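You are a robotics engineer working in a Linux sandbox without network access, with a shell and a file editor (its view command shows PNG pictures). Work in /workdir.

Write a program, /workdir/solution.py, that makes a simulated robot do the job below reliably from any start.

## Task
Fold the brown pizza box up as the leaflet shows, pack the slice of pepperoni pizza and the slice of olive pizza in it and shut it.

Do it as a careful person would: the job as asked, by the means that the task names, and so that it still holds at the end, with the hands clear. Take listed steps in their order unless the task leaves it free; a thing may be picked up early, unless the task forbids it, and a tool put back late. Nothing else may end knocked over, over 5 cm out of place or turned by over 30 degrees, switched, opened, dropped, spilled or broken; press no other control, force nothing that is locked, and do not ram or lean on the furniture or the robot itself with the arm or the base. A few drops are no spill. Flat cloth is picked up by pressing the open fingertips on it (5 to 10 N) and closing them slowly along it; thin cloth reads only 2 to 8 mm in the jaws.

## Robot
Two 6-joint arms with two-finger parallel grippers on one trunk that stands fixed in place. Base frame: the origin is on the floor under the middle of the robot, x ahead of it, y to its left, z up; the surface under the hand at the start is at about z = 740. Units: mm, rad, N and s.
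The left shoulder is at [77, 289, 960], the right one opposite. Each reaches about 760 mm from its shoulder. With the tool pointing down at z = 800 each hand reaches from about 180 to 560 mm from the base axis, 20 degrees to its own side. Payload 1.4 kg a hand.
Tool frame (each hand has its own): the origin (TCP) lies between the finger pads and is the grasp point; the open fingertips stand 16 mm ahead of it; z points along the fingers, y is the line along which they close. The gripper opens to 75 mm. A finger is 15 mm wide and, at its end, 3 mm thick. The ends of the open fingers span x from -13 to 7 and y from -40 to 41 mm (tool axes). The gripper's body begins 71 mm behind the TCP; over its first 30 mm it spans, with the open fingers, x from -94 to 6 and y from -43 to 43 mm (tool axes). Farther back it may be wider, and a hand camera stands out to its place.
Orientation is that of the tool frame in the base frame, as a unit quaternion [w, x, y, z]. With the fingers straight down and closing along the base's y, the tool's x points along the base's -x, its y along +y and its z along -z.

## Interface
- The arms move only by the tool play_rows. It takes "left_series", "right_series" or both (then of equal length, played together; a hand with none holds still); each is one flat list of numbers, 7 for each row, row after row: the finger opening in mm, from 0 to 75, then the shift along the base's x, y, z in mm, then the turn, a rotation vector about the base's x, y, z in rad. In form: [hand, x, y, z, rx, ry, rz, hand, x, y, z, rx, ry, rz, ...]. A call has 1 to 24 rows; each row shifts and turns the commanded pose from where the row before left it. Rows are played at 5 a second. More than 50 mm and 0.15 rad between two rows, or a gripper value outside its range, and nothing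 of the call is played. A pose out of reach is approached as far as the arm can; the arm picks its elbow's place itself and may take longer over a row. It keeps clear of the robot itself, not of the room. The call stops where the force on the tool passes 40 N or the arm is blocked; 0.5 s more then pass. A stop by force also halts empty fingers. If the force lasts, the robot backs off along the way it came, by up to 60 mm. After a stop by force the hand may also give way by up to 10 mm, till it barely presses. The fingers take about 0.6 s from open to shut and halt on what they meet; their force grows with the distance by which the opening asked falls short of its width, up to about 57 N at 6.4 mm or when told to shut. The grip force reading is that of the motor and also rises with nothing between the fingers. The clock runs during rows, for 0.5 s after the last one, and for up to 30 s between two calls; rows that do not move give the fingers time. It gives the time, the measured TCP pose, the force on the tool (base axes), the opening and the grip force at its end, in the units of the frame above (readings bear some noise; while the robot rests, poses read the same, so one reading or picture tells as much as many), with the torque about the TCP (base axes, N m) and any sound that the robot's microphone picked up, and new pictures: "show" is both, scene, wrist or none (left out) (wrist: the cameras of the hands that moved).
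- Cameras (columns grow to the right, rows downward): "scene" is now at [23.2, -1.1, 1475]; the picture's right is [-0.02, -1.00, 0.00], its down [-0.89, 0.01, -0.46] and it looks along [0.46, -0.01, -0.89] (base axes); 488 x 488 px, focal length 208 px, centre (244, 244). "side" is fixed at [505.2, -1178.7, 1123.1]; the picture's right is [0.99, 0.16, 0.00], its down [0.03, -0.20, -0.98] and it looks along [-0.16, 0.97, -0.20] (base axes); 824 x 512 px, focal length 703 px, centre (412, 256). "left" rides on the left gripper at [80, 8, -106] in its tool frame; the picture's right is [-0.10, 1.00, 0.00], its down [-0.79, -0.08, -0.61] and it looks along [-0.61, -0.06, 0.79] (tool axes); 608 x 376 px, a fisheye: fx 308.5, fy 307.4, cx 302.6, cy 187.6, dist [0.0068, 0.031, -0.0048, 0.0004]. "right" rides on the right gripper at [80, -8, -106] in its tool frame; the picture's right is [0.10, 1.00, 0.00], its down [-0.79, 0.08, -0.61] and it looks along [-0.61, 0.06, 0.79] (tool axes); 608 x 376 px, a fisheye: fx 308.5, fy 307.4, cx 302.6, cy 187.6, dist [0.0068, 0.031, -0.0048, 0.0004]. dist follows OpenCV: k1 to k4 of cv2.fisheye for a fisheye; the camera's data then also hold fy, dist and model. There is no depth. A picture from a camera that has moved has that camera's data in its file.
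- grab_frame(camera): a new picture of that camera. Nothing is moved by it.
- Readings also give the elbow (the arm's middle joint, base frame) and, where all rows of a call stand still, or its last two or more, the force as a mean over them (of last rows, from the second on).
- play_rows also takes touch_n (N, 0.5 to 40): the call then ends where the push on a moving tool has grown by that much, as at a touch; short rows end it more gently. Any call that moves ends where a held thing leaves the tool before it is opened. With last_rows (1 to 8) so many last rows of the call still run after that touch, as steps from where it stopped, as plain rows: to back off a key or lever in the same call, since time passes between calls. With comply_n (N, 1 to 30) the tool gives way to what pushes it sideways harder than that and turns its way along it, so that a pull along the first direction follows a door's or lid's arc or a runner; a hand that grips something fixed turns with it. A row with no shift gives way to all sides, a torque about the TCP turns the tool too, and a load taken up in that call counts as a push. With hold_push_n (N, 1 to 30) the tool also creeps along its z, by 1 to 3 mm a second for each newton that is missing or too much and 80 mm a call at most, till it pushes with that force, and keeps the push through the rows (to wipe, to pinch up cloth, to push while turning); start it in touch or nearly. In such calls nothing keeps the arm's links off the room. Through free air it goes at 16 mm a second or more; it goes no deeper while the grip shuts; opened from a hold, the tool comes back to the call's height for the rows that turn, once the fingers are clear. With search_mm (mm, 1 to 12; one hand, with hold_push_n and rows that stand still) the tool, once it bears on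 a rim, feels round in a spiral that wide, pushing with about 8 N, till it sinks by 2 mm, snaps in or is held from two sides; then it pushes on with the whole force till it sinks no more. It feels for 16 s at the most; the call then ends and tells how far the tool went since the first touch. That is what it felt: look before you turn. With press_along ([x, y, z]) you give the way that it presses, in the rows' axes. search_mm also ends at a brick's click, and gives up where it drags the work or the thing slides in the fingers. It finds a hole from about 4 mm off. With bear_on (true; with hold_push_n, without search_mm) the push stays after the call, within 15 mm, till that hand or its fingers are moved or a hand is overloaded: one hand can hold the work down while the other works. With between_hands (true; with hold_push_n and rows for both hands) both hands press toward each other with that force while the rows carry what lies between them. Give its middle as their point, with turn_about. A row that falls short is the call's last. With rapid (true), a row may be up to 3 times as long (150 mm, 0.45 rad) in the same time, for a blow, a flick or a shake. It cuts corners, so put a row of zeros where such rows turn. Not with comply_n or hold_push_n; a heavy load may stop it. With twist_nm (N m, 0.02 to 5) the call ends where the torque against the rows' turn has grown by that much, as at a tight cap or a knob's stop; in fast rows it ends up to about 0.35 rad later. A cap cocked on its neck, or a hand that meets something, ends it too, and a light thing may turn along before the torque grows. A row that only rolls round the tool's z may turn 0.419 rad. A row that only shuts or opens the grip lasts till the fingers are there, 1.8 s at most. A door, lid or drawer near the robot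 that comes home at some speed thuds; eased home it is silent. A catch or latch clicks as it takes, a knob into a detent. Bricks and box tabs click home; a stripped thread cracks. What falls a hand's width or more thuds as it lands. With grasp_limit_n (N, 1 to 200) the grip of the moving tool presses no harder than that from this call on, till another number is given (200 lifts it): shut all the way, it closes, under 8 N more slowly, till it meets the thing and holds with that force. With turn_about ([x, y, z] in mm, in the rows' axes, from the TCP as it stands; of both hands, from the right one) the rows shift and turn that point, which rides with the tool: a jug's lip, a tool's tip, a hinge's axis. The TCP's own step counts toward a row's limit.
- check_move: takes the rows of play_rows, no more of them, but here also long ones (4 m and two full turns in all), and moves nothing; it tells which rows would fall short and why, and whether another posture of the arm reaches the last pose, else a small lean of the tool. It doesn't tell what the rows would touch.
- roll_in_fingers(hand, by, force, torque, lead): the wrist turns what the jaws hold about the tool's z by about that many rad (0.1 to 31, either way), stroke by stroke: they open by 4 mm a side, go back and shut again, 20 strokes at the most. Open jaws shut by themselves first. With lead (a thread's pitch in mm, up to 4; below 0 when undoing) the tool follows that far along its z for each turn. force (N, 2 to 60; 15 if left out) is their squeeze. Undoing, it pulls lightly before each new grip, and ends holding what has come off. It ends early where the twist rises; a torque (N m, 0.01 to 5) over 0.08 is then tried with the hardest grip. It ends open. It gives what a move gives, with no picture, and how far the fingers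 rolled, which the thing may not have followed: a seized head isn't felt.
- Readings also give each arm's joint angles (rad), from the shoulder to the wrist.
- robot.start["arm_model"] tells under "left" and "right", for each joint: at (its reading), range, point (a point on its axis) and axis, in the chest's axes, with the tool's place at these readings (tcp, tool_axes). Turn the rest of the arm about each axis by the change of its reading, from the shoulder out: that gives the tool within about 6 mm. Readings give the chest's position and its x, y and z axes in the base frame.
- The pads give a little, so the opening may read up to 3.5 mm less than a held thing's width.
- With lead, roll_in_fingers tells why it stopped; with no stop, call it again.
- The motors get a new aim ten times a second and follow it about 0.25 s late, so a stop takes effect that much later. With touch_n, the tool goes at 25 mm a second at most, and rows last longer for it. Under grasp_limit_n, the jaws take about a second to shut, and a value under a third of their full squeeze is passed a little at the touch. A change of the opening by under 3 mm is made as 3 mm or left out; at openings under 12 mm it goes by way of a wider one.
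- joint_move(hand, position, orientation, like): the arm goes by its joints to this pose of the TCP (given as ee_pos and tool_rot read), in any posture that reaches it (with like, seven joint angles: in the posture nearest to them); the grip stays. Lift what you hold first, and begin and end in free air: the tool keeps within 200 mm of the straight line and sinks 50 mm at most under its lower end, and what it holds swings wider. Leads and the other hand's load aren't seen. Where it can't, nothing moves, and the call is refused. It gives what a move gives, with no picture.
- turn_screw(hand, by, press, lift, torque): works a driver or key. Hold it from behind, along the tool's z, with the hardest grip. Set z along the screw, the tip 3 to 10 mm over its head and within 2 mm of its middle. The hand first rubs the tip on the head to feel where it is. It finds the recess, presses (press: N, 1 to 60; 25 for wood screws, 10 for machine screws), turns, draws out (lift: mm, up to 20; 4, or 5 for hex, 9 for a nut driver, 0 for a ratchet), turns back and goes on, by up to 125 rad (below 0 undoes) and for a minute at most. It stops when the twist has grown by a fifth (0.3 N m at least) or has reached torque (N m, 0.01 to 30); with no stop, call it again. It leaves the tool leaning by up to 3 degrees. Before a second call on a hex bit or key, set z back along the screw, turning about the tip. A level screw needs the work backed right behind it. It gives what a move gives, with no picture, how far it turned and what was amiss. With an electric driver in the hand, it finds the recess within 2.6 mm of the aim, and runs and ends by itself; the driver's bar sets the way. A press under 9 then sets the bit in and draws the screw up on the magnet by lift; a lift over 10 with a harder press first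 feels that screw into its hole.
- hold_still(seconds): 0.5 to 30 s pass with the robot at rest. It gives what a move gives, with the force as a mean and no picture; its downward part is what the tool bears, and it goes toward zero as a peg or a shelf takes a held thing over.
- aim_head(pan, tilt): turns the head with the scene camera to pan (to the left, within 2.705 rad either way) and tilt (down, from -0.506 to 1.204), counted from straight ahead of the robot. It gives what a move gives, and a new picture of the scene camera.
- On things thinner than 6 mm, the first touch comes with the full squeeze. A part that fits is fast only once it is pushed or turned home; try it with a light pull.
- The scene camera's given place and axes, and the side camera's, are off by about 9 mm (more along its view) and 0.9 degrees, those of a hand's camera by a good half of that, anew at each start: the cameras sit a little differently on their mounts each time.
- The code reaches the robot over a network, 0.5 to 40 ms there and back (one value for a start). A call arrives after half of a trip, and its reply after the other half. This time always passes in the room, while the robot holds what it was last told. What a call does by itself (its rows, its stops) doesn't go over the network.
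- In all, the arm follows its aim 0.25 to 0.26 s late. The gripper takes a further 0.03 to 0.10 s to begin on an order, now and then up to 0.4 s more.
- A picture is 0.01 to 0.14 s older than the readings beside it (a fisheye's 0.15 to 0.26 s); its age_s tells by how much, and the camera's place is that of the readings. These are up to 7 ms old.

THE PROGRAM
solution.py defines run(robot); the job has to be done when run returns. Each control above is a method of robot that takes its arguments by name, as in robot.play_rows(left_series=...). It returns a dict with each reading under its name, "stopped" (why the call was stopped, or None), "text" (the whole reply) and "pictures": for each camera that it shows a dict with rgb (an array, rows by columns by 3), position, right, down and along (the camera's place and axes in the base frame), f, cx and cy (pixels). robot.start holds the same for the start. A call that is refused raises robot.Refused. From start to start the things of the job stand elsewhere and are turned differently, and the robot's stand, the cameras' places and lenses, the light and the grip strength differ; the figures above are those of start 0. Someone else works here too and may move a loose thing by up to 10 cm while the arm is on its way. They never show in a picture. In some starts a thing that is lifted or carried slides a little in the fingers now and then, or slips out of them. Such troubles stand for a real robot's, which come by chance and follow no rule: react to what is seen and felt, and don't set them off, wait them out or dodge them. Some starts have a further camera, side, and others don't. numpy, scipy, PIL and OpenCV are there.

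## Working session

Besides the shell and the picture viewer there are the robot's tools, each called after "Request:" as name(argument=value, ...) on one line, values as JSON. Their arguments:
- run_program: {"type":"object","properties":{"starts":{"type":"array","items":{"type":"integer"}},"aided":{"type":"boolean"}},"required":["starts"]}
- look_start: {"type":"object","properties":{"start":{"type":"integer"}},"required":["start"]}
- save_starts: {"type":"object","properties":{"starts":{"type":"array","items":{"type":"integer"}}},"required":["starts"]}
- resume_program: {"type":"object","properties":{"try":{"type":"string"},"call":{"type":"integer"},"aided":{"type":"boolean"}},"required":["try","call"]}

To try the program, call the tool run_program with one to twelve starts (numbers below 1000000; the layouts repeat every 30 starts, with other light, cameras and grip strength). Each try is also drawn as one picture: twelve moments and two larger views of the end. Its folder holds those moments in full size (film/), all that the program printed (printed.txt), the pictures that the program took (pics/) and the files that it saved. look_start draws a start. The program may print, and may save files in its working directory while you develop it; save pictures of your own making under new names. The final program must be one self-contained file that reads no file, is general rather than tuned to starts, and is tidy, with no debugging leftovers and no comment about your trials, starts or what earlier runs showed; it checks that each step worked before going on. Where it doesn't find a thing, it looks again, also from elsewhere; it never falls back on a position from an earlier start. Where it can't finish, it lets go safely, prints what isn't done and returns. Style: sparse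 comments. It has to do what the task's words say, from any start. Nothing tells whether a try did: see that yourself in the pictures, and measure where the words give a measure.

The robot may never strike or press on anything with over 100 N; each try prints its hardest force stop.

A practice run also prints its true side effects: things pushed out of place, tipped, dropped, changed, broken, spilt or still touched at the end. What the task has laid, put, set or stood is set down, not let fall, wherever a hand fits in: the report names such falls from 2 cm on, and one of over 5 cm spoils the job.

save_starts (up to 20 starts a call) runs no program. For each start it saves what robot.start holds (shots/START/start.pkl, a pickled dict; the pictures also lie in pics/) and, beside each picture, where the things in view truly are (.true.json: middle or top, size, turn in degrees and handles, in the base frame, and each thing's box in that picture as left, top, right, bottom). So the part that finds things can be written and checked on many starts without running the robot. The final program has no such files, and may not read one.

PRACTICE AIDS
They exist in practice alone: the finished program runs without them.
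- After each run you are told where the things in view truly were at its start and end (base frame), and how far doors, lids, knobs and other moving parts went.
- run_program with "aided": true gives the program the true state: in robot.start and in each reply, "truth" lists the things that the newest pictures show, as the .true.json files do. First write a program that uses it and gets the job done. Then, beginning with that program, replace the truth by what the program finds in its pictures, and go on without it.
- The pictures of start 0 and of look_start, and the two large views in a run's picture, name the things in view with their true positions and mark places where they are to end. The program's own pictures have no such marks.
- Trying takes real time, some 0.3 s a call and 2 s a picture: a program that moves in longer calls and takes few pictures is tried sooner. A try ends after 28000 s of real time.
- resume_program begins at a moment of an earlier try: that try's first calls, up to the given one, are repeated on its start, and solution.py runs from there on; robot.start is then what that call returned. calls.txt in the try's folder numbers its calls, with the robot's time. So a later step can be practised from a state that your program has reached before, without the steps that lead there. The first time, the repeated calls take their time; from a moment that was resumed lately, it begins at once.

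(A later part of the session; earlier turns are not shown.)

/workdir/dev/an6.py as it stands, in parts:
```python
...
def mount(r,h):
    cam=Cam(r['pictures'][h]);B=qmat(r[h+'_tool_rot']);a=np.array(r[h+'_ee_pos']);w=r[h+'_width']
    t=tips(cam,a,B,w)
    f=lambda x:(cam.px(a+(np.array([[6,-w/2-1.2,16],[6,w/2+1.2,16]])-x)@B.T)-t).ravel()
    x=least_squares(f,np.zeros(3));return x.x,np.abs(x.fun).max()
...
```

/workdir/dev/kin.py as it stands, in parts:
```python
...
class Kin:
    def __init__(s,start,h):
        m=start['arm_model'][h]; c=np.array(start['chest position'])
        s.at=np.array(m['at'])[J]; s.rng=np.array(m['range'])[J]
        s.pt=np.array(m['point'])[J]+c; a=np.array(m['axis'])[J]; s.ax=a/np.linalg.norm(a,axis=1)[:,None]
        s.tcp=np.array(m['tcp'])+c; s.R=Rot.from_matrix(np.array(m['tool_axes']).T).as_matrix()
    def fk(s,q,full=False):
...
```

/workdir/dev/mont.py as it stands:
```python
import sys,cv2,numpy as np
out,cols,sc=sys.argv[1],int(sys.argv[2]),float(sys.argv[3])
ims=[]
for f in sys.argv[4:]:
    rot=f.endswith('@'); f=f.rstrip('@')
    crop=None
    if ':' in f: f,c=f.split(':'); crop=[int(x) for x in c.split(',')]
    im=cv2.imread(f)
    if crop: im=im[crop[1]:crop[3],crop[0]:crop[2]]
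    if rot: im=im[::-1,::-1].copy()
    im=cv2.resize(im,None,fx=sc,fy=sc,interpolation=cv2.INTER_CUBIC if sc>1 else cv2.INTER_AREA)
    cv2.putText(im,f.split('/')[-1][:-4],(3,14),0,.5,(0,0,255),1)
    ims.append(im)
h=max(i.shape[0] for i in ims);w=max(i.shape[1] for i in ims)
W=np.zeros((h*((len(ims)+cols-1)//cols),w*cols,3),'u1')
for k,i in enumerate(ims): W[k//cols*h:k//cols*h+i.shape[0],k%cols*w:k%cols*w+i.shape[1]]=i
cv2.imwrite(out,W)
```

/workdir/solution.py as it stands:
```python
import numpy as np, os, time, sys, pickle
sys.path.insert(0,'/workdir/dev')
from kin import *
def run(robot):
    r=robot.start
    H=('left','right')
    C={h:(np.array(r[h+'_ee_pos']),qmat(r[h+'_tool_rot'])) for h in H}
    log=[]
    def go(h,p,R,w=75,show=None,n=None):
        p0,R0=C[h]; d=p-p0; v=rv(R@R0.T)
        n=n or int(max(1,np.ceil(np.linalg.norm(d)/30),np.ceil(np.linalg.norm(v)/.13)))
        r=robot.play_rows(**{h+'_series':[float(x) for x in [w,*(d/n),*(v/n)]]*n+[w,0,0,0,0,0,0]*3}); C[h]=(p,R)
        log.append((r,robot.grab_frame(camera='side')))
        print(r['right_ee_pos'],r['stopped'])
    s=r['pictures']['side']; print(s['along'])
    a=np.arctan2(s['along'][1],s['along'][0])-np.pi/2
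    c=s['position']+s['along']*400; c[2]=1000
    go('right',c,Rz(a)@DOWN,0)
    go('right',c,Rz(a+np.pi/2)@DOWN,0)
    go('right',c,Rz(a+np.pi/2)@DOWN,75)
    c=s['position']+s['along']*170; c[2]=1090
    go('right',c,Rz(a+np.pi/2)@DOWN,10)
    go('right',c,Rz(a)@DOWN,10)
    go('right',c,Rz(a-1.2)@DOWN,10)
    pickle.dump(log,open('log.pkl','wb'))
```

```bash
cd /workdir && mkdir -p src && cat > src/a_geo.py <<'E'
import cv2
import numpy as np
from scipy.ndimage import gaussian_filter, map_coordinates
from scipy.optimize import least_squares
from scipy.spatial.transform import Rotation

TABLE = 740.0
CARD = 2.8
TIP = 16.0
JOINTS = [0, 1, 3, 4, 5, 6]
X, Y, Z = np.eye(3)
DOWN = np.diag([-1.0, 1.0, -1.0])
rad, deg, norm = np.radians, np.degrees, np.linalg.norm


class Failed(Exception):
    pass


def vec(*values):
    return np.array(values, float)


def unit(v):
    return v / (norm(v, axis=-1, keepdims=True) + 1e-12)


def cross(a, b):
    a, b = np.asarray(a), np.asarray(b)
    return a[..., [1, 2, 0]] * b[..., [2, 0, 1]] - a[..., [2, 0, 1]] * b[..., [1, 2, 0]]


def turn(axis, angle):
    x, y, z = axis
    k = np.array([[0, -z, y], [z, 0, -x], [-y, x, 0.0]])
    return np.eye(3) + np.sin(angle) * k + (1 - np.cos(angle)) * k @ k


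def rot_exp(v):
    angle = norm(v)
    return turn(v / angle, angle) if angle > 1e-12 else np.eye(3)


def rot_log(r):
    v = vec(r[2, 1] - r[1, 2], r[0, 2] - r[2, 0], r[1, 0] - r[0, 1]) / 2
    s, c = norm(v), (np.trace(r) - 1) / 2
    if c < -0.99:
        return Rotation.from_matrix(r).as_rotvec()
    return v if s < 1e-9 else v * np.arctan2(s, c) / s


def wrap(angle):
    return (angle + np.pi) % (2 * np.pi) - np.pi


class Chain:
    """Nominal kinematics of one arm; its end frame sits at the fingertips."""

    def __init__(self, start, side):
        model, chest = start["arm_model"][side], vec(*start["chest position"])
        self.at = np.array(model["at"])[JOINTS]
        self.low, self.high = np.array(model["range"])[JOINTS].T
        self.points = np.array(model["point"])[JOINTS] + chest
        self.axes = unit(np.array(model["axis"])[JOINTS])
        self.rot = Rotation.from_matrix(np.array(model["tool_axes"]).T).as_matrix()
        self.tip = vec(*model["tcp"]) + chest + TIP * self.rot[:, 2]

    def frames(self, q):
        r, t, points, axes = np.eye(3), np.zeros(3), [], []
        for point, axis, angle in zip(self.points, self.axes, q - self.at):
            points.append(r @ point + t)
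            axes.append(r @ axis)
            r = r @ turn(axis, angle)
            t = points[-1] - r @ point
        return r @ self.tip + t, r @ self.rot, np.array(points), np.array(axes)

    def pose(self, q):
        return self.frames(q)[:2]

    def jacobian(self, q):
        p, _, points, axes = self.frames(q)
        return np.vstack([cross(axes, p - points).T, axes.T])

    def solve(self, p, r, q, low, high, weight=100.0):
        """Joint angles for a pose; where it can't be had, the place goes before the lean."""
        scale = vec(1, 1, 1, weight, weight, weight)
        q = np.clip(q, low, high)
        for _ in range(30):
            now, rot, points, axes = self.frames(q)
            error = np.r_[p - now, rot_log(r @ rot.T)] * scale
            jac = np.vstack([cross(axes, now - points).T, axes.T]) * scale[:, None]
            for _ in range(3):
                step = np.linalg.solve(jac.T @ jac + 4 * np.eye(6), jac.T @ error)
                stuck = ((q <= low) & (step < 0)) | ((q >= high) & (step > 0))
                if not stuck.any():
                    break
                jac[:, stuck] = 0
            size = np.abs(step).max()
            if size < 2e-4:
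                break
            q = np.clip(q + step * min(1, 0.5 / size), low, high)
        return q, norm(error[:3]), norm(error[3:]) / weight


class View:
    """One picture with its lens and its camera's pose."""

    def __init__(self, picture, name):
        self.name, self.rgb = name, np.asarray(picture["rgb"])
        self.p = vec(*picture["position"])
        axes = np.array([picture["right"], picture["down"], picture["along"]], float)
        self.r = Rotation.from_matrix(axes.T).as_matrix()
        self.given = self.p, self.r
        self.focal = vec(picture["f"], picture.get("fy", picture["f"]))
        self.centre = vec(picture["cx"], picture["cy"]) - 0.5
        self.fisheye = picture.get("model") == "fisheye"
        self.dist = np.r_[np.ravel(picture.get("dist", [])), np.zeros(5)]

    def bend(self, angle):
        return angle * np.polyval([*self.dist[3::-1], 1], angle * angle)

    def pixel(self, points):
        c = (points - self.p) @ self.r
        if self.fisheye:
            radius = np.hypot(c[..., 0], c[..., 1]) + 1e-9
            flat = c[..., :2] * (self.bend(np.arctan2(radius, c[..., 2])) / radius)[..., None]
        else:
            flat = c[..., :2] / np.maximum(c[..., 2:], 1e-3)
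        return flat * self.focal + self.centre

    def ray(self, pixels):
        flat = (np.asarray(pixels, float) - self.centre) / self.focal
        radius = norm(flat, axis=-1, keepdims=True) + 1e-9
        angles = np.linspace(0, 1.6, 400)
        angle = np.interp(radius, self.bend(angles), angles) if self.fisheye else np.arctan(radius)
        return np.concatenate([flat / radius * np.sin(angle), np.cos(angle)], -1) @ self.r.T

    def ground(self, pixels, height):
        ray = self.ray(pixels)
        return self.p + ray * (height - self.p[2]) / np.minimum(ray[..., 2:], -1e-3)

    def inside(self, pixels, border=3):
        rows, cols = self.rgb.shape[:2]
        return ((pixels >= border) & (pixels <= vec(cols, rows) - 1 - border)).all(-1)

    def colours(self, points):
        u = self.pixel(points).astype("f4")
        return cv2.remap(self.rgb, u[..., 0], u[..., 1], cv2.INTER_LINEAR), self.inside(u)


def mirrored(half):
    return half + [(-x, y) for x, y in half[::-1]]


def cut_panels():
    """name: parent, a point on the crease, the way out from it, outline (flat, anticlockwise)."""
    panels = {
        "base": (None, (0, 0), (0, 0), mirrored([(86.5, -91.5), (86.5, 91.5)])),
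        "front": ("base", (0, -91.5), (0, -1), mirrored([(88, -139.7), (88, -91.5)])),
        "top": ("front", (0, -139.7), (0, -1), mirrored([(84, -146.5), (84, -139.7)])),
        "inner": ("top", (0, -146.5), (0, -1), mirrored(
            [(30, -191), (32, -193.7), (64, -193.7), (65.5, -191), (81.7, -191), (84, -146.5)])),
        "back": ("base", (0, 91.5), (0, 1), mirrored([(86.3, 91.5), (86.3, 139.7)])),
        "lid": ("back", (0, 139.7), (0, 1), mirrored([(82, 139.7), (82, 312.8)])),
        "flap": ("lid", (0, 312.8), (0, 1), mirrored([(78, 312.8), (66, 353.5)])),
    }
    paired = {
        "side": ("base", (86.5, 0), (1, 0),
                 [(86.5, -88.3), (134.7, -88.3), (134.7, 88.3), (86.5, 88.3)]),
        "front ear": ("side", (111, -88.3), (0, -1),
                      [(90, -146.5), (124, -146.5), (133, -129), (133, -88.3), (90, -88.3)]),
        "back ear": ("side", (111, 88.3), (0, 1),
                     [(89.7, 88.3), (132.7, 88.3), (132.7, 124.5), (123.5, 144), (89.7, 144)]),
        "wing": ("lid", (82, 226), (1, 0),
                 [(82, 146.5), (90, 148.3), (100, 154), (107, 162.5), (113, 172), (122, 191),
                  (122, 290.5), (82, 306.4)]),
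    }
    for sign in (1, -1):
        for name, (parent, point, out, outline) in paired.items():
            panels[name, sign] = (
                (parent, sign) if parent in paired else parent,
                (sign * point[0], point[1]), (sign * out[0], out[1]),
                [(sign * x, y) for x, y in outline[::sign]])
    return {name: (parent, vec(*point, 0), vec(*out, 0), np.c_[outline, np.zeros(len(outline))])
            for name, (parent, point, out, outline) in panels.items()}


PANELS = cut_panels()
HINGES = list(PANELS)[1:]


def panel_frames(place, angles):
    frames = {"base": (vec(place[0], place[1], TABLE + CARD / 2), turn(Z, place[2]))}
    for name, angle in zip(HINGES, angles):
        parent, point, out, _ = PANELS[name]
        p, r = frames[parent]
        own = r @ turn(cross(out, Z), angle)
        frames[name] = p + r @ point - own @ point, own
    return frames
E
cat > src/b_arm.py <<'E'
LINK_MASS = vec(1.47, 0.98, 0.47, 0.40, 0.75)
STIFFNESS = vec(80, 80, 80, 10, 10, 10) * 1e3
JOINT_MARGIN = vec(0.1, 0.1, 0.36, 0.08, 0.1, 0.06)
HOME = vec(0.4, 0.7, 1.5, 0.9, 1.57, 0.0)


class Arm:
    """One arm: its error model, its planned rows, and the pose that it was last told."""

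    # Joint offsets, joint gains, backlash, shift of the base, shift and turn of the camera.
    MEAN = np.r_[np.zeros(12), vec(-3, -1, 0, -1, 0, -1.5) / 1e3, np.zeros(9)]
    SPREAD = np.r_[vec(20, 25, 25, 45, 45, 50) / 1e3, np.full(6, 0.01), np.full(6, 0.0012),
                   2, 2, 4, np.full(3, 6.0), np.full(3, 0.009)]

    def __init__(self, start, side):
        self.side, self.sign = side, 1 if side == "left" else -1
        self.chain = Chain(start, side)
        self.errors = self.MEAN.copy()
        self.read(start)
        self.told = self.chain.pose(self.q)
        self.q_told, self.q_plan = self.q.copy(), self.q.copy()
        self.drift, self.rows = np.zeros(6), []
        self.opening, self.push = 75.0, np.zeros(3)
        view = View(start["pictures"][side], side)
        w, x, y, z = start[side + "_tool_rot"]
        r = Rotation.from_quat([x, y, z, w]).as_matrix()
        self.mount = r.T @ (view.p - start[side + "_ee_pos"]) - TIP * Z, r.T @ view.r

    def read(self, reply):
        self.q = np.array(reply[self.side + "_joint angles"])[JOINTS]
        self.width = reply[self.side + "_width"]
        self.force = vec(*reply.get(self.side + "_mean force", reply[self.side + "_force"]))

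    def true_joints(self, q, errors):
        return q + errors[:6] + errors[6:12] * (q - HOME) + errors[12:18] * self.drift

    def pose(self, q=None, errors=None):
        errors = self.errors if errors is None else errors
        p, r = self.chain.pose(self.true_joints(self.q if q is None else q, errors))
        return p + errors[18:21], r

    def camera(self, q=None, errors=None):
        errors = self.errors if errors is None else errors
        p, r = self.pose(q, errors)
        return p + r @ (self.mount[0] + errors[21:24]), r @ rot_exp(errors[24:]) @ self.mount[1]

    def solve(self, p, r, seed=None, weight=60.0):
        e, chain = self.errors, self.chain
        low, high, seed = (self.true_joints(q, e) for q in (
            chain.low + JOINT_MARGIN, chain.high - JOINT_MARGIN,
            self.q_plan if seed is None else seed))
        q, miss, lean = chain.solve(p - e[18:21], r, seed, low, high, weight)
        return (q - self.true_joints(np.zeros(6), e)) / (1 + e[6:12]), miss, lean

    def dead_band(self, q):
        """How far each joint trails its aim through friction."""
        p, r, points, axes = self.chain.frames(q)
        centres = np.vstack([(points[1:4] + points[2:5]) / 2, points[5], p + r @ vec(-35, 0, -100)])
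        load = abs(LINK_MASS @ cross(centres - points[1], 9.81e-3 * Z) @ axes[1])
        return vec(5, 3 + 2.1 * load, 15, 13, 10, 9) / 1e3

    def lead(self, q):
        press = self.chain.jacobian(q)[:3].T @ self.push / STIFFNESS
        return self.drift * self.dead_band(q) + press

    def add_aim(self, aim):
        aim = np.clip(aim, self.chain.low + 0.03, self.chain.high - vec(1, 1, 9, 1, 1, 1) * 0.03)
        last = self.rows[-1][0] if self.rows else self.q_told
        (p0, r0), (p1, r1) = self.chain.pose(last), self.chain.pose(aim)
        count = int(max(norm(p1 - p0) / 45, norm(rot_log(r1 @ r0.T)) / 0.135)) + 1
        self.rows += [(last + (aim - last) * (i + 1) / count, self.opening) for i in range(count)]

    def add(self, q):
        self.drift = np.clip(self.drift + (q - self.q_plan) / 0.002, -1, 1)
        self.q_plan = q
        self.add_aim(q + self.lead(q))

    def line(self, p=None, r=None, opening=None, push=None, step=30.0, rows=1):
        """Plan a straight move of the fingertips; push is the force to press with at its end."""
        p0, r0 = self.pose(self.q_plan)
        p, r = p0 if p is None else p, r0 if r is None else r
        spin = rot_log(r @ r0.T)
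        pushes = self.push, self.push if push is None else vec(*push)
        openings = self.opening, self.opening if opening is None else opening
        count = int(max(rows, np.ceil(norm(p - p0) / step), np.ceil(norm(spin) / 0.11)))
        for t in np.arange(1, count + 1) / count:
            self.push = pushes[0] + (pushes[1] - pushes[0]) * t
            self.opening = openings[0] + (openings[1] - openings[0]) * t
            self.add(self.solve(p0 + (p - p0) * t, rot_exp(spin * t) @ r0)[0])

    def wait(self, rows):
        last = self.rows[-1][0] if self.rows else self.q_told
        self.rows += [(last, self.opening)] * rows

    def trim(self):
        """Plan a row that takes up what the joints still lack."""
        error = self.q_plan - self.q
        moved = np.abs(error) > 0.0015
        onward = error * self.drift > 0
        full = np.abs(self.drift) > 0.9
        self.drift = np.where(moved, np.sign(error), self.drift)
        aim = np.where(onward & full, self.q_told + error, self.q_plan + self.lead(self.q_plan))
        self.add_aim(np.where(moved, aim, self.q_told))

    def series(self, count):
        self.wait(max(0, count - len(self.rows)))
        values = []
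        for self.q_told, opening in self.rows[:count]:
            p, r = self.chain.pose(self.q_told)
            shift = p - TIP * r[:, 2] - self.told[0] + TIP * self.told[1][:, 2]
            values += [np.clip(opening, 0, 75), *shift, *rot_log(r @ self.told[1].T)]
            self.told = p, r
        del self.rows[:count]
        return [float(v) for v in values]

    def forget_plan(self):
        self.rows, self.push, self.drift = [], np.zeros(3), np.zeros(6)
        self.q_told, self.q_plan = self.q.copy(), self.q.copy()
        self.told = self.chain.pose(self.q)
E
cat > src/c_track.py <<'E'
def edge_samples(step=5.0):
    """Points on the cut edges and creases: panel, place, direction, and the panel across."""
    names, rows = list(PANELS), []
    for name, (parent, point, out, outline) in PANELS.items():
        children = [child for child in HINGES if PANELS[child][0] == name]
        for a, b in zip(outline, np.roll(outline, -1, 0)):
            if any(max(abs((v - PANELS[c][1]) @ PANELS[c][2]) for v in (a, b)) < 0.1
                   for c in children):
                continue
            crease = parent and max(abs((v - point) @ out) for v in (a, b)) < 0.1
            count = int(norm(b - a) / step)
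            for t in (np.arange(count) + 0.5) / max(count, 1):
                rows.append([names.index(name), *(a + (b - a) * t), *unit(b - a),
                             names.index(parent) if crease else -1])
    rows = np.array(rows)
    return rows[:, 0].astype(int), rows[:, 1:4], rows[:, 4:7], rows[:, 7].astype(int)


def carried_by(name):
    return [] if name == "base" else [name] + carried_by(PANELS[name][0])


SAMPLES = edge_samples()
CARRIES = np.array([[hinge in carried_by(name) for hinge in HINGES] for name in PANELS])
HULLS = [cv2.convexHull(panel[3][:, :2].astype("f4"))[:, 0].astype(float)
         for panel in PANELS.values()]


def cast(frames, origin, rays):
    """How far along each ray each panel lies; inf where the ray misses it."""
    hits = []
    for (p, r), hull in zip(frames.values(), HULLS):
        start, way = (origin - p) @ r, rays @ r
        far = -start[2] / np.where(np.abs(way[:, 2]) < 1e-9, 1e-9, way[:, 2])
        spot = start[:2] + way[:, :2] * far[:, None]
        outward = (np.roll(hull, -1, 0) - hull) @ np.array([[0, -1], [1, 0]])
        within = (spot @ outward.T <= (hull * outward).sum(1)).all(1)
        hits.append(np.where(within & (far > 0), far, np.inf))
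    return np.array(hits).T


def sample(image, pixels):
    return map_coordinates(image, [pixels[..., 1], pixels[..., 0]], order=1, mode="nearest")


class Tracker:
    """A Kalman filter over the box's place and folds and the errors of arms and cameras."""

    PLACE, FOLDS = slice(0, 3), slice(3, 17)
    CAMERAS = {"left": slice(17, 44), "right": slice(44, 71), "scene": slice(71, 77)}

    def __init__(self, arms):
        self.arms = arms
        self.x = np.r_[np.zeros(17), Arm.MEAN, Arm.MEAN, np.zeros(6)]
        spread = np.r_[15, 15, 0.05, np.full(14, 1e-3), Arm.SPREAD, Arm.SPREAD,
                       9, 9, 14, np.full(3, 0.015)]
        self.cov = np.diag(spread ** 2)

    def adopt(self, x, cov):
        self.x, self.cov = x, cov
        for side, arm in self.arms.items():
            arm.errors = x[self.CAMERAS[side]].copy()

    def frames(self):
        return panel_frames(self.x[self.PLACE], self.x[self.FOLDS])

    def angle(self, name):
        return deg(self.x[3 + HINGES.index(name)])

    def spread(self, name):
        return deg(np.sqrt(np.diag(self.cov)[3 + HINGES.index(name)]))

    def reset(self, index, value, spread):
        self.x[index], self.cov[index], self.cov[:, index] = value, 0, 0
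        self.cov[index, index] = spread ** 2

    def expect(self, name, angle, spread):
        self.reset(3 + HINGES.index(name), rad(angle), rad(spread))

    def loosen(self, shift):
        self.cov[:3, :3] += np.diag(vec(shift, shift, shift / 150) ** 2)

    def camera(self, view, x):
        errors, play = x[self.CAMERAS[view.name]], np.r_[x[77:], np.zeros(6)][:6]
        if view.name in self.arms:
            arm = self.arms[view.name]
            return arm.camera(arm.q + play, errors)
        return view.given[0] + errors[:3], rot_exp(errors[3:]) @ view.given[1]

    def aim(self, view):
        view.p, view.r = self.camera(view, self.x)
        return view

    def camera_twists(self, view, x):
        p, r = self.camera(view, x)
        twists = np.zeros((len(x), 6))
        for i in [*range(77)[self.CAMERAS[view.name]], *range(77, len(x))]:
            p1, r1 = self.camera(view, x + 1e-4 * (np.arange(len(x)) == i))
            spin = rot_log(r1 @ r.T) / 1e-4
            twists[i] = -np.r_[(p1 - p) / 1e-4 + cross(p, spin), spin]
        return twists

    def edges(self, view, x, twists):
        """The box's visible edges in the picture, and how they shift with the state."""
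        view.p, view.r = self.camera(view, x)
        frames = panel_frames(x[self.PLACE], x[self.FOLDS])
        panel, spot, way, across = SAMPLES
        origins, rots = (np.array(v) for v in zip(*frames.values()))
        point = origins[panel] + np.einsum("nij,nj->ni", rots[panel], spot)
        along, normal = np.einsum("nij,nj->ni", rots[panel], way), rots[panel][:, :, 2]
        out = cross(along, normal)
        facing = (unit(view.p - point) * normal).sum(1)
        hits = cast(frames, view.p, unit(point - view.p))
        rows = np.arange(len(panel))
        hits[rows, panel] = hits[rows, np.where(across < 0, panel, across)] = np.inf
        seen = hits.min(1) > norm(point - view.p, axis=1) - 1.5
        point = point + normal * np.sign(facing)[:, None] * CARD / 2
        pixel = view.pixel(point)
        slopes = np.stack([view.pixel(point + axis * 0.1) - pixel for axis in np.eye(3)], -1) * 10
        side = unit(np.einsum("nij,nj->ni", slopes, along)) @ np.array([[0, 1], [-1, 0]])
        gain = np.einsum("ni,nij->nj", side, slopes)
        flip = np.sign((gain * out).sum(1))[:, None]
        side, gain = side * flip, gain * flip
        twists = twists.copy()
        twists[:3] = [*X, 0, 0, 0], [*Y, 0, 0, 0], [*cross(origins[0], Z), *Z]
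        for i, name in enumerate(HINGES):
            (p, r), (_, pivot, outward, _) = frames[name], PANELS[name]
            axis = r @ cross(outward, Z)
            twists[3 + i] = np.r_[cross(p + r @ pivot, axis), axis]
        jac = np.c_[gain, cross(point, gain)] @ twists.T
        jac[:, self.FOLDS] *= CARRIES[panel]
        scale = norm(gain, axis=1)
        beyond = view.ray(pixel + side * (2 + 5 * scale)[:, None])
        outline = (across < 0) & np.isinf(cast(frames, view.p, beyond).min(1))
        flat = (across >= 0) & ((normal * rots[across][:, :, 2]).sum(1) > 0.97)
        flat &= ~np.isin(panel, [list(PANELS).index(name) for name in ("top", "inner")])
        keep = seen & view.inside(pixel, 5) & (outline | flat) & (np.abs(facing) > 0.12)
        return {"pixel": pixel[keep], "side": side[keep], "jac": jac[keep], "panel": panel[keep],
                "outline": outline[keep], "flat": flat[keep], "scale": (gain * out).sum(1)[keep]}

    @staticmethod
    def match(layers, edges, reach):
        """Search across each edge for its place in the picture."""
        brown, light = layers
        steps = np.linspace(-1, 1, 49 if reach.max() > 8 else 25)
        offsets = reach[:, None] * steps

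        def at(image, shift):
            moved = offsets + np.reshape(shift, (-1, 1))
            return sample(image, edges["pixel"][:, None] + edges["side"][:, None] * moved[..., None])

        rim = (at(brown, -1) - at(brown, 1)) / (at(light, -3) + 20) * (at(light, 4) > 55)
        wide = np.maximum(edges["scale"] * 4, 2)
        middle = (at(light, 0) + at(light, wide / 4) + at(light, -wide / 4)) / 3
        groove = 4 * (np.minimum(at(light, -wide), at(light, wide)) - middle) / (middle + 20)
        groove *= at(brown, 0) > 0.3 * middle
        score = np.where(edges["outline"][:, None], rim, groove * (reach < 12)[:, None])
        best = (score * (1 - 0.3 * steps ** 2)).argmax(1)
        rows = np.arange(len(best))
        return offsets[rows, best], (score[rows, best] > 0.1) & (np.abs(steps[best]) < 1)

    def update(self, view):
        image = gaussian_filter(view.rgb.astype("f4"), (0.7, 0.7, 0))
        layers = image[..., 0] - image[..., 2], image.mean(2)
        prior = np.r_[self.x, np.zeros(6)]
        cov = np.diag(np.r_[np.zeros(77), np.full(6, 0.002 ** 2)])
        cov[:77, :77] = self.cov
        root = np.linalg.cholesky(cov + 1e-14 * np.eye(83))
        x, twists = prior, self.camera_twists(view, prior)
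        for share in (3, 2, 1.3, 0.8, 0.5, 0.3, 0.15, 0, 0):
            edges = self.edges(view, x, twists)
            if len(edges["pixel"]) < 12:
                return 0.0
            jac = edges["jac"] @ root
            reach = np.clip(np.minimum(norm(jac, axis=1), 20) * share, 3, None)
            shift, found = self.match(layers, edges, reach)
            wanted, miss = shift + edges["jac"] @ (x - prior), shift
            for power in (1, 1, 2, 2):
                weight = found / (1 + (miss * 3 / reach) ** 2) ** power / (reach / 2) ** 2
                info = np.eye(83) + (jac.T * weight) @ jac
                step = np.linalg.solve(info, (jac.T * weight) @ wanted)
                miss = wanted - jac @ step
            x = prior + root @ step
        view.p, view.r = self.camera(view, x)
        view.edges, view.good = edges, found & (np.abs(miss) < 1.5)
        self.adopt(x[:77], (root @ np.linalg.solve(info, root.T))[:77, :77])
        return view.good.mean()

    def see_fingertips(self, view):
        """The open fingertips in the picture tell where the camera sits on the hand."""
        arm = self.arms[view.name]
        value = gaussian_filter(view.rgb.max(2).astype("f4"), 0.6)
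        tips = np.array([[6, sign * (arm.width / 2 + 1), 0] for sign in (-1, 1)])

        def predict(x):
            view.p, view.r = self.camera(view, x)
            p, r = arm.pose(errors=x[self.CAMERAS[arm.side]])
            return view.pixel(p + tips @ r.T).ravel()

        seen = []
        for u in predict(self.x).reshape(2, 2):
            left, top = int(u[0]) - 45, int(u[1]) - 45
            patch = cv2.resize(value[top:top + 110, left:left + 90], None, fx=4, fy=4,
                               interpolation=cv2.INTER_CUBIC)
            level = (np.percentile(patch[-40:], 10) + np.median(patch[:120])) / 2
            labels = cv2.connectedComponents((patch < level).astype("u1"))[1]
            rows, cols = np.nonzero(labels == np.bincount(labels[-1], minlength=2)[1:].argmax() + 1)
            if len(rows) < 500:
                return False
            end = (rows > rows.min() + 4) & (rows < rows.min() + 12)
            if rows.min() == 0 or not 4 < np.ptp(cols[end]) < 48:
                return False
            seen += [left + (cols[end].mean() + 0.5) / 4 - 0.5, top + rows.min() / 4 - 0.5]
        x = self.x
        for _ in range(3):
            now, jac = predict(x), np.zeros((4, 77))
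            for i in range(77)[self.CAMERAS[arm.side]][21:]:
                jac[:, i] = (predict(x + 1e-4 * (np.arange(77) == i)) - now) / 1e-4
            error = seen - now + jac @ (x - self.x)
            doubt = np.linalg.inv(jac @ self.cov @ jac.T + 0.6 * np.eye(4))
            gain = self.cov @ jac.T @ doubt
            x = self.x + gain @ error
        if error @ doubt @ error > 30:
            return False
        self.adopt(x, self.cov - gain @ jac @ self.cov)
        return True
E
cat > src/d_rig.py <<'E'
def attitude(heading, lean=(0, 0)):
    """The tool pointing down, turned by heading; lean (degrees) is the way the wrist goes over."""
    return rot_exp(rad(cross(Z, vec(*lean[:2], 0)))) @ turn(Z, rad(heading)) @ DOWN


class Rig:
    """Both arms and the cameras."""

    def __init__(self, robot):
        self.robot = robot
        self.left, self.right = Arm(robot.start, "left"), Arm(robot.start, "right")
        self.arms = {"left": self.left, "right": self.right}
        self.box = Tracker(self.arms)

    def play(self, **options):
        while any(arm.rows for arm in self.arms.values()):
            count = min(24, max(len(arm.rows) for arm in self.arms.values()))
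            series = {side + "_series": arm.series(count)
                      for side, arm in self.arms.items() if arm.rows}
            reply = self.robot.play_rows(**series, **options)
            for arm in self.arms.values():
                arm.read(reply)
            if reply["stopped"]:
                for side, arm in self.arms.items():
                    if side + "_series" in series:
                        arm.forget_plan()
                return False
        return True

    def settle(self, arm, within=1.5):
        self.play()
        for _ in range(3):
            if norm(arm.pose()[0] - arm.pose(arm.q_plan)[0]) < within:
                break
            arm.trim()
            arm.wait(1)
            self.play()

    def picture(self, camera):
        return self.box.aim(View(self.robot.grab_frame(camera=camera)["pictures"][camera], camera))
E
cat > dev/harness.py <<'E'
import pickle,time,os
class Spy:
    KNOWN=('stopped','text','clock','truth','pictures','taken','chest','head pan','left_','right_','left joints allow','right joints allow')
    def __init__(s,robot,n=0):
        s.r=robot;s.start=robot.start;s.Refused=robot.Refused;s.n=n;s.log=[];s.truth={};s.clock=0;s.fresh=set();s.t0=time.time();s.note(robot.start)
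    def note(s,r):
        s.clock=r.get('clock',s.clock);s.last=r
        for t in r.get('truth',[]): s.truth[t['name']]=dict(t,clock=s.clock)
    def __getattr__(s,name):
        f=getattr(s.r,name)
        def g(**kw):
            try: r=f(**kw)
            except s.Refused as e:
                print('  [refused]',name,e);raise
            s.n+=1;s.note(r)
            if r.get('stopped'): print(f'  [{s.n} stopped]',r['stopped'])
            for k in r:
                if not k.startswith(s.KNOWN): print(f'  [{s.n}]',k,str(r[k])[:200])
            s.log.append((s.n,name,kw,{k:v for k,v in r.items() if k not in('pictures','text')}))
            return r
        return g
TN={'front':'front wall','top':'wall top','inner':'inner wall','back':'back wall','lid':'lid','flap':'lid flap'}
for _s,_n in((1,'right'),(-1,'left')):
    TN.update({('side',_s):_n+' side',('front ear',_s):_n+' front ear',('back ear',_s):_n+' back ear',('wing',_s):_n+' lid wing'})
def short(n): return n if isinstance(n,str) else ''.join(w[0] for w in n[0].split())+('+' if n[1]>0 else '-')
def truth(rig,tag='',cams=('side',),adopt=False):
    s=rig.robot
    for c in cams:
        try: r=s.grab_frame(camera=c)
        except s.Refused: continue
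        os.makedirs('v',exist_ok=True);cv2.imwrite(f'v/{s.n:04d}_{c}_{tag}.png',r['pictures'][c]['rgb'][...,::-1])
    o=f'T {s.n} {s.clock:.0f}s {tag}:'
    b=s.truth.get('brown pizza box')
    if b and b['clock']==s.clock:
        o+=f" box {b['centre']} {b['yaw']} t{b['tilt']}"
    for h in HINGES:
        t=s.truth.get('brown pizza box '+TN[h])
        if t and t['clock']==s.clock:
            if abs(t['now'])>.5: o+=f" {short(h)}={t['now']:.0f}"
            if adopt: rig.box.expect(h,t['now'],1)
        else: o+=f' {short(h)}?'
    print(o)
def draw(rig,view,tag=''):
    if not hasattr(view,'edges'): return
    I=view.rgb[...,::-1].copy()
    for u,g in zip(view.edges['pixel'],view.good): cv2.circle(I,(int(round(u[0])),int(round(u[1]))),1,(0,255,0) if g else (0,0,255),-1)
    os.makedirs('d',exist_ok=True);cv2.imwrite(f'd/{rig.robot.n:04d}_{view.name}{tag}.png',I)
def save(rig,tag):
    s=rig.robot
    if s.log and s.log[-1][1]!='play_rows': rig.left.wait(1);rig.play()
    def flat(o):
        d={k:v for k,v in vars(o).items() if k not in('robot','arms','left','right','box','chain') and not callable(v)}
        return d
    pickle.dump((s.n,s.start,flat(rig),flat(rig.left),flat(rig.right),flat(rig.box)),open(f'{tag}.pkl','wb'))
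    print('SAVED',tag,'call',s.n)
def load(robot,path,cls):
    n,start,a,l,r,b=pickle.load(open('/workdir/runs/'+path+'.pkl','rb'))
    s=Spy(robot,n);s.start=start;rig=cls(s)
    for o,d in((rig,a),(rig.left,l),(rig.right,r),(rig.box,b)): vars(o).update(d)
    return rig
np.set_printoptions(precision=1,suppress=True,linewidth=200)
E
cat > dev/mk.sh <<'E'
#!/bin/bash
cd /workdir; { for f in src/[a-y]_*.py dev/harness.py "$@"; do cat $f; echo; echo; done; } > solution.py; python3 -c "import solution"
E
chmod +x dev/mk.sh; mkdir -p exp; cat > exp/e1.py <<'E'
def quick_cal(rig):
    s=rig.robot;b=s.truth['brown pizza box'];rig.box.x[:3]=*b['centre'][:2],rad(b['yaw'])
    for i,v in enumerate((.5,.5,.008)): rig.box.cov[i,i]=v*v
    o,B=rig.box.frames()['base']
    L,R=rig.left,rig.right
    R.line(vec(300,-400,980),DOWN,75)
    for arm,views in((L,[((30,0,170),0,(0,0)),((20,120,130),50,(0,0)),((10,-40,100),-60,(-15,0)),((80,100,70),0,(-20,15)),((-40,0,80),10,(10,-15))]),
                     (R,[((0,-60,150),50,(-10,-15)),((-40,-80,100),0,(0,-20)),((0,-40,90),100,(-20,-20)),((20,-120,70),70,(0,0))])):
        for p,h,l in views:
            arm.line(o+B@vec(*p),B@attitude(h,l),75);arm.wait(3);rig.play()
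            v=rig.picture(arm.side);t=rig.box.see_fingertips(v);q=rig.box.update(v);draw(rig,v)
            print(arm.side,t,round(q,2),arm.pose()[0]-arm.pose(arm.q_plan)[0],arm.errors[:6]*1000,arm.errors[18:24])
        if arm is L: L.line(vec(300,420,980),DOWN,75);rig.play()
def run(robot):
    rig=Rig(Spy(robot));quick_cal(rig);save(rig,'cal')
    o,B=rig.box.frames()['base'];L,R=rig.left,rig.right
    R.line(o+B@vec(0,-60,15),B@attitude(60,(-10,-30)),0);rig.settle(R)
    def rep(a,tag):
        J=a.chain.jacobian(a.q);r=rig.robot.last;p,Rr=a.chain.pose(a.q)
        tq=vec(*r[a.side+'_wrist_torque'])*1000+cross(-TIP*Rr[:,2],a.force)
        print(tag,B.T@(a.pose()[0]-o),'F',a.force,'lead',(a.q_told-a.q)*1000,'tau*10',J.T@np.r_[a.force,tq]/100)
    rep(R,'above')
    R.line(o+B@vec(0,-60,2),step=5);rig.play();rep(R,'on')
    for f in(3,6,9,12,15,10):
        R.line(push=(0,0,-f));R.wait(2);rig.play();rep(R,f)
    save(rig,'held')
    A=B@attitude(0,(0,0))
    L.line(o+B@vec(147,30,100),A,0);L.line(o+B@vec(147,30,12),step=20);rig.settle(L);rep(L,'above')
    truth(rig,'a',('left','side'))
    L.line(o+B@vec(147,30,-1.4),step=5);L.line(push=(0,0,-3));L.wait(2);rig.play();rep(L,'down')
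    L.line(o+B@vec(141,30,-1.4),step=3);L.line(push=B@vec(-5,0,-1),rows=3);L.wait(2);rig.play();rep(L,'in')
    truth(rig,'b',('left','side'))
    for a in range(10,100,10):
        d=vec(np.cos(rad(a)),0,np.sin(rad(a)))
        L.line(o+B@(vec(86.5+6,30,-1.4)+48.2*d),push=B@(-4*d),rows=2);rig.play();rep(L,a)
        if a%20==10: truth(rig,f'c{a}',('left','side'))
    L.line(o+B@vec(130,30,90),push=(0,0,0));rig.play();truth(rig,'off',('left','side'))
    L.wait(20);rig.play();truth(rig,'off2')
E
dev/mk.sh exp/e1.py
```

```text
(no output)
```

Request:
run_program(starts=[26], aided=true)

```text
start 26: the program ran to its end; ended at 75 s after 65 calls; force stops 0; side effects: pizza box is still touched; picture: runs/006_start26/film.png
truly, at the start (base frame, mm): brown pizza box middle [371.0, 133.0, 741.0], turned -3.0 degrees; slice of pepperoni pizza middle [511.0, -207.0, 761.0], turned -36.0 degrees; brown pizza box inside top [372.0, 135.0, 743.0], turned -3.0 degrees; slice of olive pizza middle [414.0, -161.0, 761.0], turned 146.0 degrees; brown pizza box left side middle [261.0, 139.0, 741.0], turned to 0.0 degrees (shut 90.0, open 0.0); brown pizza box left back ear middle [266.0, 254.0, 741.0], turned to 0.0 degrees (shut 90.0, open 0.0); brown pizza box left front ear middle [256.0, 21.0, 741.0], turned to -0.0 degrees (shut 90.0, open 0.0); brown pizza box back wall middle [377.0, 249.0, 741.0], turned to -0.0 degrees (shut 90.0, open 0.0); brown pizza box front wall middle [366.0, 18.0, 741.0], turned to -0.0 degrees (shut 90.0, open 0.0); brown pizza box wall top middle [365.0, -10.0, 741.0], turned to -0.0 degrees (shut 90.0, open 0.0); brown pizza box right side middle [482.0, 128.0, 741.0], turned to 0.0 degrees (shut 90.0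, open 0.0); brown pizza box inner wall middle [364.0, -36.0, 741.0], turned to 0.0 degrees (shut 90.0, open 0.0); brown pizza box right back ear middle [487.0, 243.0, 741.0], turned to 0.0 degrees (shut 90.0, open 0.0); brown pizza box right front ear middle [476.0, 11.0, 741.0], turned to -0.0 degrees (shut 90.0, open 0.0); brown pizza box left lid wing middle [281.0, 367.0, 741.0], turned to 0.0 degrees (shut 90.0, open 0.0); brown pizza box lid middle [382.0, 359.0, 741.0], turned to 0.0 degrees (shut 90.0, open 0.0)
truly, at the end (base frame, mm): brown pizza box middle [369.0, 136.0, 741.0], turned -1.0 degrees; slice of pepperoni pizza middle [511.0, -207.0, 761.0], turned -36.0 degrees; brown pizza box inside top [369.0, 138.0, 743.0], turned -1.0 degrees; slice of olive pizza middle [414.0, -161.0, 761.0], turned 146.0 degrees; brown pizza box front wall middle [368.0, 21.0, 742.0], turned to 0.0 degrees (shut 90.0, open 0.0); brown pizza box wall top middle [367.0, -7.0, 742.0], turned to -0.0 degrees (shut 90.0, open 0.0); brown pizza box inner wall middle [367.0, -34.0, 742.0], turned to -0.0 degrees (shut 90.0, open 0.0); brown pizza box right side middle [479.0, 135.0, 742.0], turned to 0.9 degrees (shut 90.0, open 0.0); brown pizza box left front ear middle [257.0, 20.0, 742.0], turned to 0.0 degrees (shut 90.0, open 0.0); brown pizza box right front ear middle [478.0, 18.0, 742.0], turned to 0.0 degrees (shut 90.0, open 0.0); brown pizza box left side middle [258.0, 137.0, 742.0], turned to 0.0 degrees (shut 90.0, open 0.0); brown pizza box right back ear middle [480.0, 251.0, 742.0], turned to 0.0 degrees (shut 90.0, open 0.0); pizza box leaflet middle [693.0, 175.0, 873.0], turned -92.0 degrees; brown pizza box back wall middle [370.0, 252.0, 741.0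], turned to -0.0 degrees (shut 90.0, open 0.0); brown pizza box left back ear middle [259.0, 253.0, 742.0], turned to 0.0 degrees (shut 90.0, open 0.0); brown pizza box right lid wing middle [472.0, 365.0, 742.0], turned to 0.0 degrees (shut 90.0, open 0.0)
truly, parts that move: brown pizza box left side turns from 90 (shut) to 0 (open) degrees: 0 at the start, 0 to 0 on the way, 0 at the end; brown pizza box left back ear turns from 90 (shut) to 0 (open) degrees: 0 at the start, 0 to 0 on the way, 0 at the end; brown pizza box left front ear turns from 90 (shut) to 0 (open) degrees: -0 at the start, -0 to -0 on the way, 0 at the end; brown pizza box back wall turns from 90 (shut) to 0 (open) degrees: -0 at the start, -0 to -0 on the way, -0 at the end; brown pizza box front wall turns from 90 (shut) to 0 (open) degrees: -0 at the start, -0 to -0 on the way, 0 at the end; brown pizza box wall top turns from 90 (shut) to 0 (open) degrees: -0 at the start, -0 to -0 on the way, -0 at the end; brown pizza box right side turns from 90 (shut) to 0 (open) degrees: 0 at the start, 0 to 4.4 on the way, 0.9 at the end; brown pizza box inner wall turns from 90 (shut) to 0 (open) degrees: 0 at the start, 0 to 0 on the way, -0 at the end
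5]
12 [ -4.2 -63.7   2.3] F [-1.4 -2.  17.2] lead [ -1.  106.9  49.6  96.1  29.4   0. ] tau*10 [ -0.4 -74.6 -38.9 -10.   -3.2   0.2]
15 [ -5.5 -64.5   1.1] F [-1.8 -1.8 21. ] lead [ -1.  122.8  60.6 123.   37.6  -2.6] tau*10 [  1.4 -91.9 -49.  -13.   -4.8   0.8]
10 [ -4.3 -63.3   2.5] F [-1.9 -2.9 18.4] lead [-1.  95.  42.2 76.5 27.3  0.4] tau*10 [ -1.6 -78.1 -38.2  -8.6  -3.4   0.6]
SAVED held call 31
above [144.4  28.4  10.9] F [-2.6  0.2 -0.4] lead [ -4.8  33.1 -25.5  10.4   6.8   6.4] tau*10 [ 2.9  6.6  8.   5.8 -0.8 -0.2]
T 37 56s a: box [372.0, 135.0, 741.0] -3.0 t0 lid? flap? w-?
down [142.9  31.8   0. ] F [ 2.3 -1.1  9.8] lead [ -4.1  50.   22.8 -41.8  10.7 -13.9] tau*10 [  1.5 -48.8 -26.9  -1.5  -2.4   1.2]
in [137.9  31.9   1. ] F [ 5.  -0.3  2.3] lead [10.4 -3.1 29.3 99.1 -8.6  3.2] tau*10 [ -5.4 -20.9 -20.3 -11.4   1.4  -0.2]
T 41 60s b: box [372.0, 135.0, 741.0] -2.0 t0 lid? flap? w-?
10 [139.4  31.8   1.3] F [ 5.6 -0.3  0.2] lead [ 12.9 -26.9  29.7 117.8  -6.5   5.9] tau*10 [ -6.9 -13.1 -18.2 -14.2   1.9   0.4]
T 44 61s c10: box [372.0, 135.0, 741.0] -2.0 t0 lid? flap? w-?
20 [135.8  35.9   6.2] F [ 7.3 -0.3 -1.5] lead [ 13.6 -25.   19.7 116.4 -22.5   6.8] tau*10 [ -8.8  -8.1 -19.4 -18.4   3.1   0.3]
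30 [101.4  38.   11.9] F [2.7 0.4 0. ] lead [  5.8 -33.5  10.7   7.7 -11.1   8.3] tau*10 [-5.3 -5.  -7.8 -6.   1.5 -0.2]
T 48 63s c30: box [369.0, 136.0, 741.0] -1.0 t0 lid? flap? s+=1 w-?
40 [100.7  38.   18.3] F [ 3.9 -0.2 -0.1] lead [  7.4 -35.1  18.9 -21.1  -8.5   5.5] tau*10 [ -4.5  -6.4 -11.2  -8.8   1.2   0.2]
50 [98.8 36.6 23.2] F [ 3.4 -0.4 -0.5] lead [  5.4 -29.8  10.5 -12.9  -5.6   8.3] tau*10 [-3.  -3.9 -9.4 -8.2  1.   0.2]
T 52 65s c50: box [369.0, 136.0, 741.0] -1.0 t0 lid? flap? s+=1 w-?
60 [96.3 35.9 27.1] F [ 2.1 -0.5 -0.2] lead [  4.9 -36.2  21.3 -21.1  -2.5  11.7] tau*10 [-0.5 -3.1 -6.5 -5.3  0.2 -0.1]
70 [93.4 35.4 29.4] F [ 2.9 -0.7 -0.8] lead [  5.6 -40.4  25.2 -23.9   0.7   8.5] tau*10 [-0.9 -1.9 -8.  -7.5  0.5  0.1]
T 56 67s c70: box [369.0, 136.0, 741.0] -1.0 t0 lid? flap? s+=1 w-?
80 [90.7 36.  32.5] F [ 3.6 -0.3 -0.2] lead [  7.8 -35.8  20.6 -22.    2.   12.8] tau*10 [ -3.6  -5.1 -10.9  -8.4   0.8   0.1]
90 [87.8 34.6 34.3] F [ 2.4 -0.1 -0.6] lead [  7.1 -33.2  17.8 -20.2   5.2  10.4] tau*10 [-2.8 -1.2 -6.2 -5.5  1.3 -0. ]
T 60 69s c90: box [369.0, 136.0, 741.0] -1.0 t0 flap? s+=1 w-?
T 63 70s off: box [369.0, 136.0, 741.0] -1.0 t0 lid? flap? s+=1 w-?
T 65 74s off2: box [369.0, 136.0, 741.0] -1.0 t0 lid? flap? s+=1 w-?
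```

```bash
cd /workdir && cat > dev/last.sh <<'E'
ls -d /workdir/runs/* | tail -1
E
chmod +x dev/last.sh; D=$(dev/last.sh); cat $D/printed.txt; tail -1 $D/calls.txt; python3 dev/mont.py dev/m.png 4 .7 $(ls $D/v/*left*)
```

```text
left True 0.96 [-1.1  0.7 -2.5] [ 25.   -3.9  -3.4  -6.4  39.9 -42.2] [-0.2 -0.4  0.1 -3.3  0.8 -0.7]
left True 0.88 [-1.4  1.8 -2.5] [ 22.7 -13.6  12.5 -20.8  36.8 -52.7] [-0.7 -1.1  1.  -4.2  0.3 -1.4]
left True 0.81 [-2.1  1.3 -3. ] [ 23.2 -13.3  15.3 -21.2  39.1 -50.6] [-0.4 -0.9  1.9 -4.2  0.8 -1.4]
left True 0.92 [-0.9  3.3 -2. ] [ 20.2 -11.1  15.8 -23.8  37.3 -55.2] [-0.6 -1.2  2.6 -3.8  0.7 -1.5]
left True 0.73 [-1.  -0.8 -2.2] [ 22.3 -13.6   9.4 -19.7  38.6 -56.2] [-1.8 -1.1 -0.  -4.   0.9 -1.7]
right True 0.85 [-2.2  1.1 -3.2] [-19.9   5.2   3.6  46.2 -16.7  68. ] [ 0.4  0.1  1.   4.1 -4.1 -1. ]
right True 0.87 [-1.1 -0.4 -2.6] [-20.6   2.1   8.1  40.6 -11.3  71.6] [ 0.2 -0.1  1.3  3.7 -4.8 -0.9]
right True 0.78 [-0.8 -1.8 -3.8] [-20.5   3.9   8.5  41.3 -12.4  69.1] [ 0.4  0.2  1.6  4.1 -4.8 -0.9]
right False 0.45 [-1.2 -4.5 -0.1] [-18.4  -7.9  18.4  40.4  -7.6  77.5] [ 2.3  0.9 -1.1  3.8 -4.9 -1.3]
SAVED cal call 20
above [ -3.2 -62.2  12.7] F [0.1 0.1 0.9] lead [ 3.7 24.4  8.4  9.5  7.8  9.6] tau*10 [ 0.1 -4.9 -3.6 -1.6 -0.3 -0.2]
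on [ -2.6 -62.4   5.1] F [-1.6 -1.1  3.8] lead [ -1.   40.3   7.4 -27.5   2.6   4.5] tau*10 [  2.4 -13.6  -3.1   1.1  -1.6   0.9]
3 [ -2.6 -62.3   4.5] F [-1.1 -1.4  7.4] lead [-1.  57.2 16.4  8.4  8.8  1.9] tau*10 [  0.  -30.4 -13.7  -2.4  -1.1   0.3]
6 [ -3.6 -62.7   3.5] F [-1.2 -1.9 10.9] lead [-2.  73.1 27.5 37.3 15.   1.2] tau*10 [ -1.3 -46.3 -22.5  -5.1  -1.5   0.3]
9 [ -3.5 -62.8   3.5] F [-1.  -0.9 13.2] lead [-1.  91.  38.5 68.2 23.2  0.6] tau*10 [  1.  -58.2 -31.9  -8.8  -2.9   0.5]
12 [ -4.2 -63.7   2.3] F [-1.4 -2.  17.2] lead [ -1.  106.9  49.6  96.1  29.4   0. ] tau*10 [ -0.4 -74.6 -38.9 -10.   -3.2   0.2]
15 [ -5.5 -64.5   1.1] F [-1.8 -1.8 21. ] lead [ -1.  122.8  60.6 123.   37.6  -2.6] tau*10 [  1.4 -91.9 -49.  -13.   -4.8   0.8]
10 [ -4.3 -63.3   2.5] F [-1.9 -2.9 18.4] lead [-1.  95.  42.2 76.5 27.3  0.4] tau*10 [ -1.6 -78.1 -38.2  -8.6  -3.4   0.6]
SAVED held call 31
above [144.4  28.4  10.9] F [-2.6  0.2 -0.4] lead [ -4.8  33.1 -25.5  10.4   6.8   6.4] tau*10 [ 2.9  6.6  8.   5.8 -0.8 -0.2]
T 37 56s a: box [372.0, 135.0, 741.0] -3.0 t0 lid? flap? w-?
down [142.9  31.8   0. ] F [ 2.3 -1.1  9.8] lead [ -4.1  50.   22.8 -41.8  10.7 -13.9] tau*10 [  1.5 -48.8 -26.9  -1.5  -2.4   1.2]
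in [137.9  31.9   1. ] F [ 5.  -0.3  2.3] lead [10.4 -3.1 29.3 99.1 -8.6  3.2] tau*10 [ -5.4 -20.9 -20.3 -11.4   1.4  -0.2]
T 41 60s b: box [372.0, 135.0, 741.0] -2.0 t0 lid? flap? w-?
10 [139.4  31.8   1.3] F [ 5.6 -0.3  0.2] lead [ 12.9 -26.9  29.7 117.8  -6.5   5.9] tau*10 [ -6.9 -13.1 -18.2 -14.2   1.9   0.4]
T 44 61s c10: box [372.0, 135.0, 741.0] -2.0 t0 lid? flap? w-?
20 [135.8  35.9   6.2] F [ 7.3 -0.3 -1.5] lead [ 13.6 -25.   19.7 116.4 -22.5   6.8] tau*10 [ -8.8  -8.1 -19.4 -18.4   3.1   0.3]
30 [101.4  38.   11.9] F [2.7 0.4 0. ] lead [  5.8 -33.5  10.7   7.7 -11.1   8.3] tau*10 [-5.3 -5.  -7.8 -6.   1.5 -0.2]
T 48 63s c30: box [369.0, 136.0, 741.0] -1.0 t0 lid? flap? s+=1 w-?
40 [100.7  38.   18.3] F [ 3.9 -0.2 -0.1] lead [  7.4 -35.1  18.9 -21.1  -8.5   5.5] tau*10 [ -4.5  -6.4 -11.2  -8.8   1.2   0.2]
50 [98.8 36.6 23.2] F [ 3.4 -0.4 -0.5] lead [  5.4 -29.8  10.5 -12.9  -5.6   8.3] tau*10 [-3.  -3.9 -9.4 -8.2  1.   0.2]
T 52 65s c50: box [369.0, 136.0, 741.0] -1.0 t0 lid? flap? s+=1 w-?
60 [96.3 35.9 27.1] F [ 2.1 -0.5 -0.2] lead [  4.9 -36.2  21.3 -21.1  -2.5  11.7] tau*10 [-0.5 -3.1 -6.5 -5.3  0.2 -0.1]
70 [93.4 35.4 29.4] F [ 2.9 -0.7 -0.8] lead [  5.6 -40.4  25.2 -23.9   0.7   8.5] tau*10 [-0.9 -1.9 -8.  -7.5  0.5  0.1]
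T 56 67s c70: box [369.0, 136.0, 741.0] -1.0 t0 lid? flap? s+=1 w-?
80 [90.7 36.  32.5] F [ 3.6 -0.3 -0.2] lead [  7.8 -35.8  20.6 -22.    2.   12.8] tau*10 [ -3.6  -5.1 -10.9  -8.4   0.8   0.1]
90 [87.8 34.6 34.3] F [ 2.4 -0.1 -0.6] lead [  7.1 -33.2  17.8 -20.2   5.2  10.4] tau*10 [-2.8 -1.2 -6.2 -5.5  1.3 -0. ]
T 60 69s c90: box [369.0, 136.0, 741.0] -1.0 t0 flap? s+=1 w-?
T 63 70s off: box [369.0, 136.0, 741.0] -1.0 t0 lid? flap? s+=1 w-?
T 65 74s off2: box [369.0, 136.0, 741.0] -1.0 t0 lid? flap? s+=1 w-?
65 74.5 s grab_frame
```

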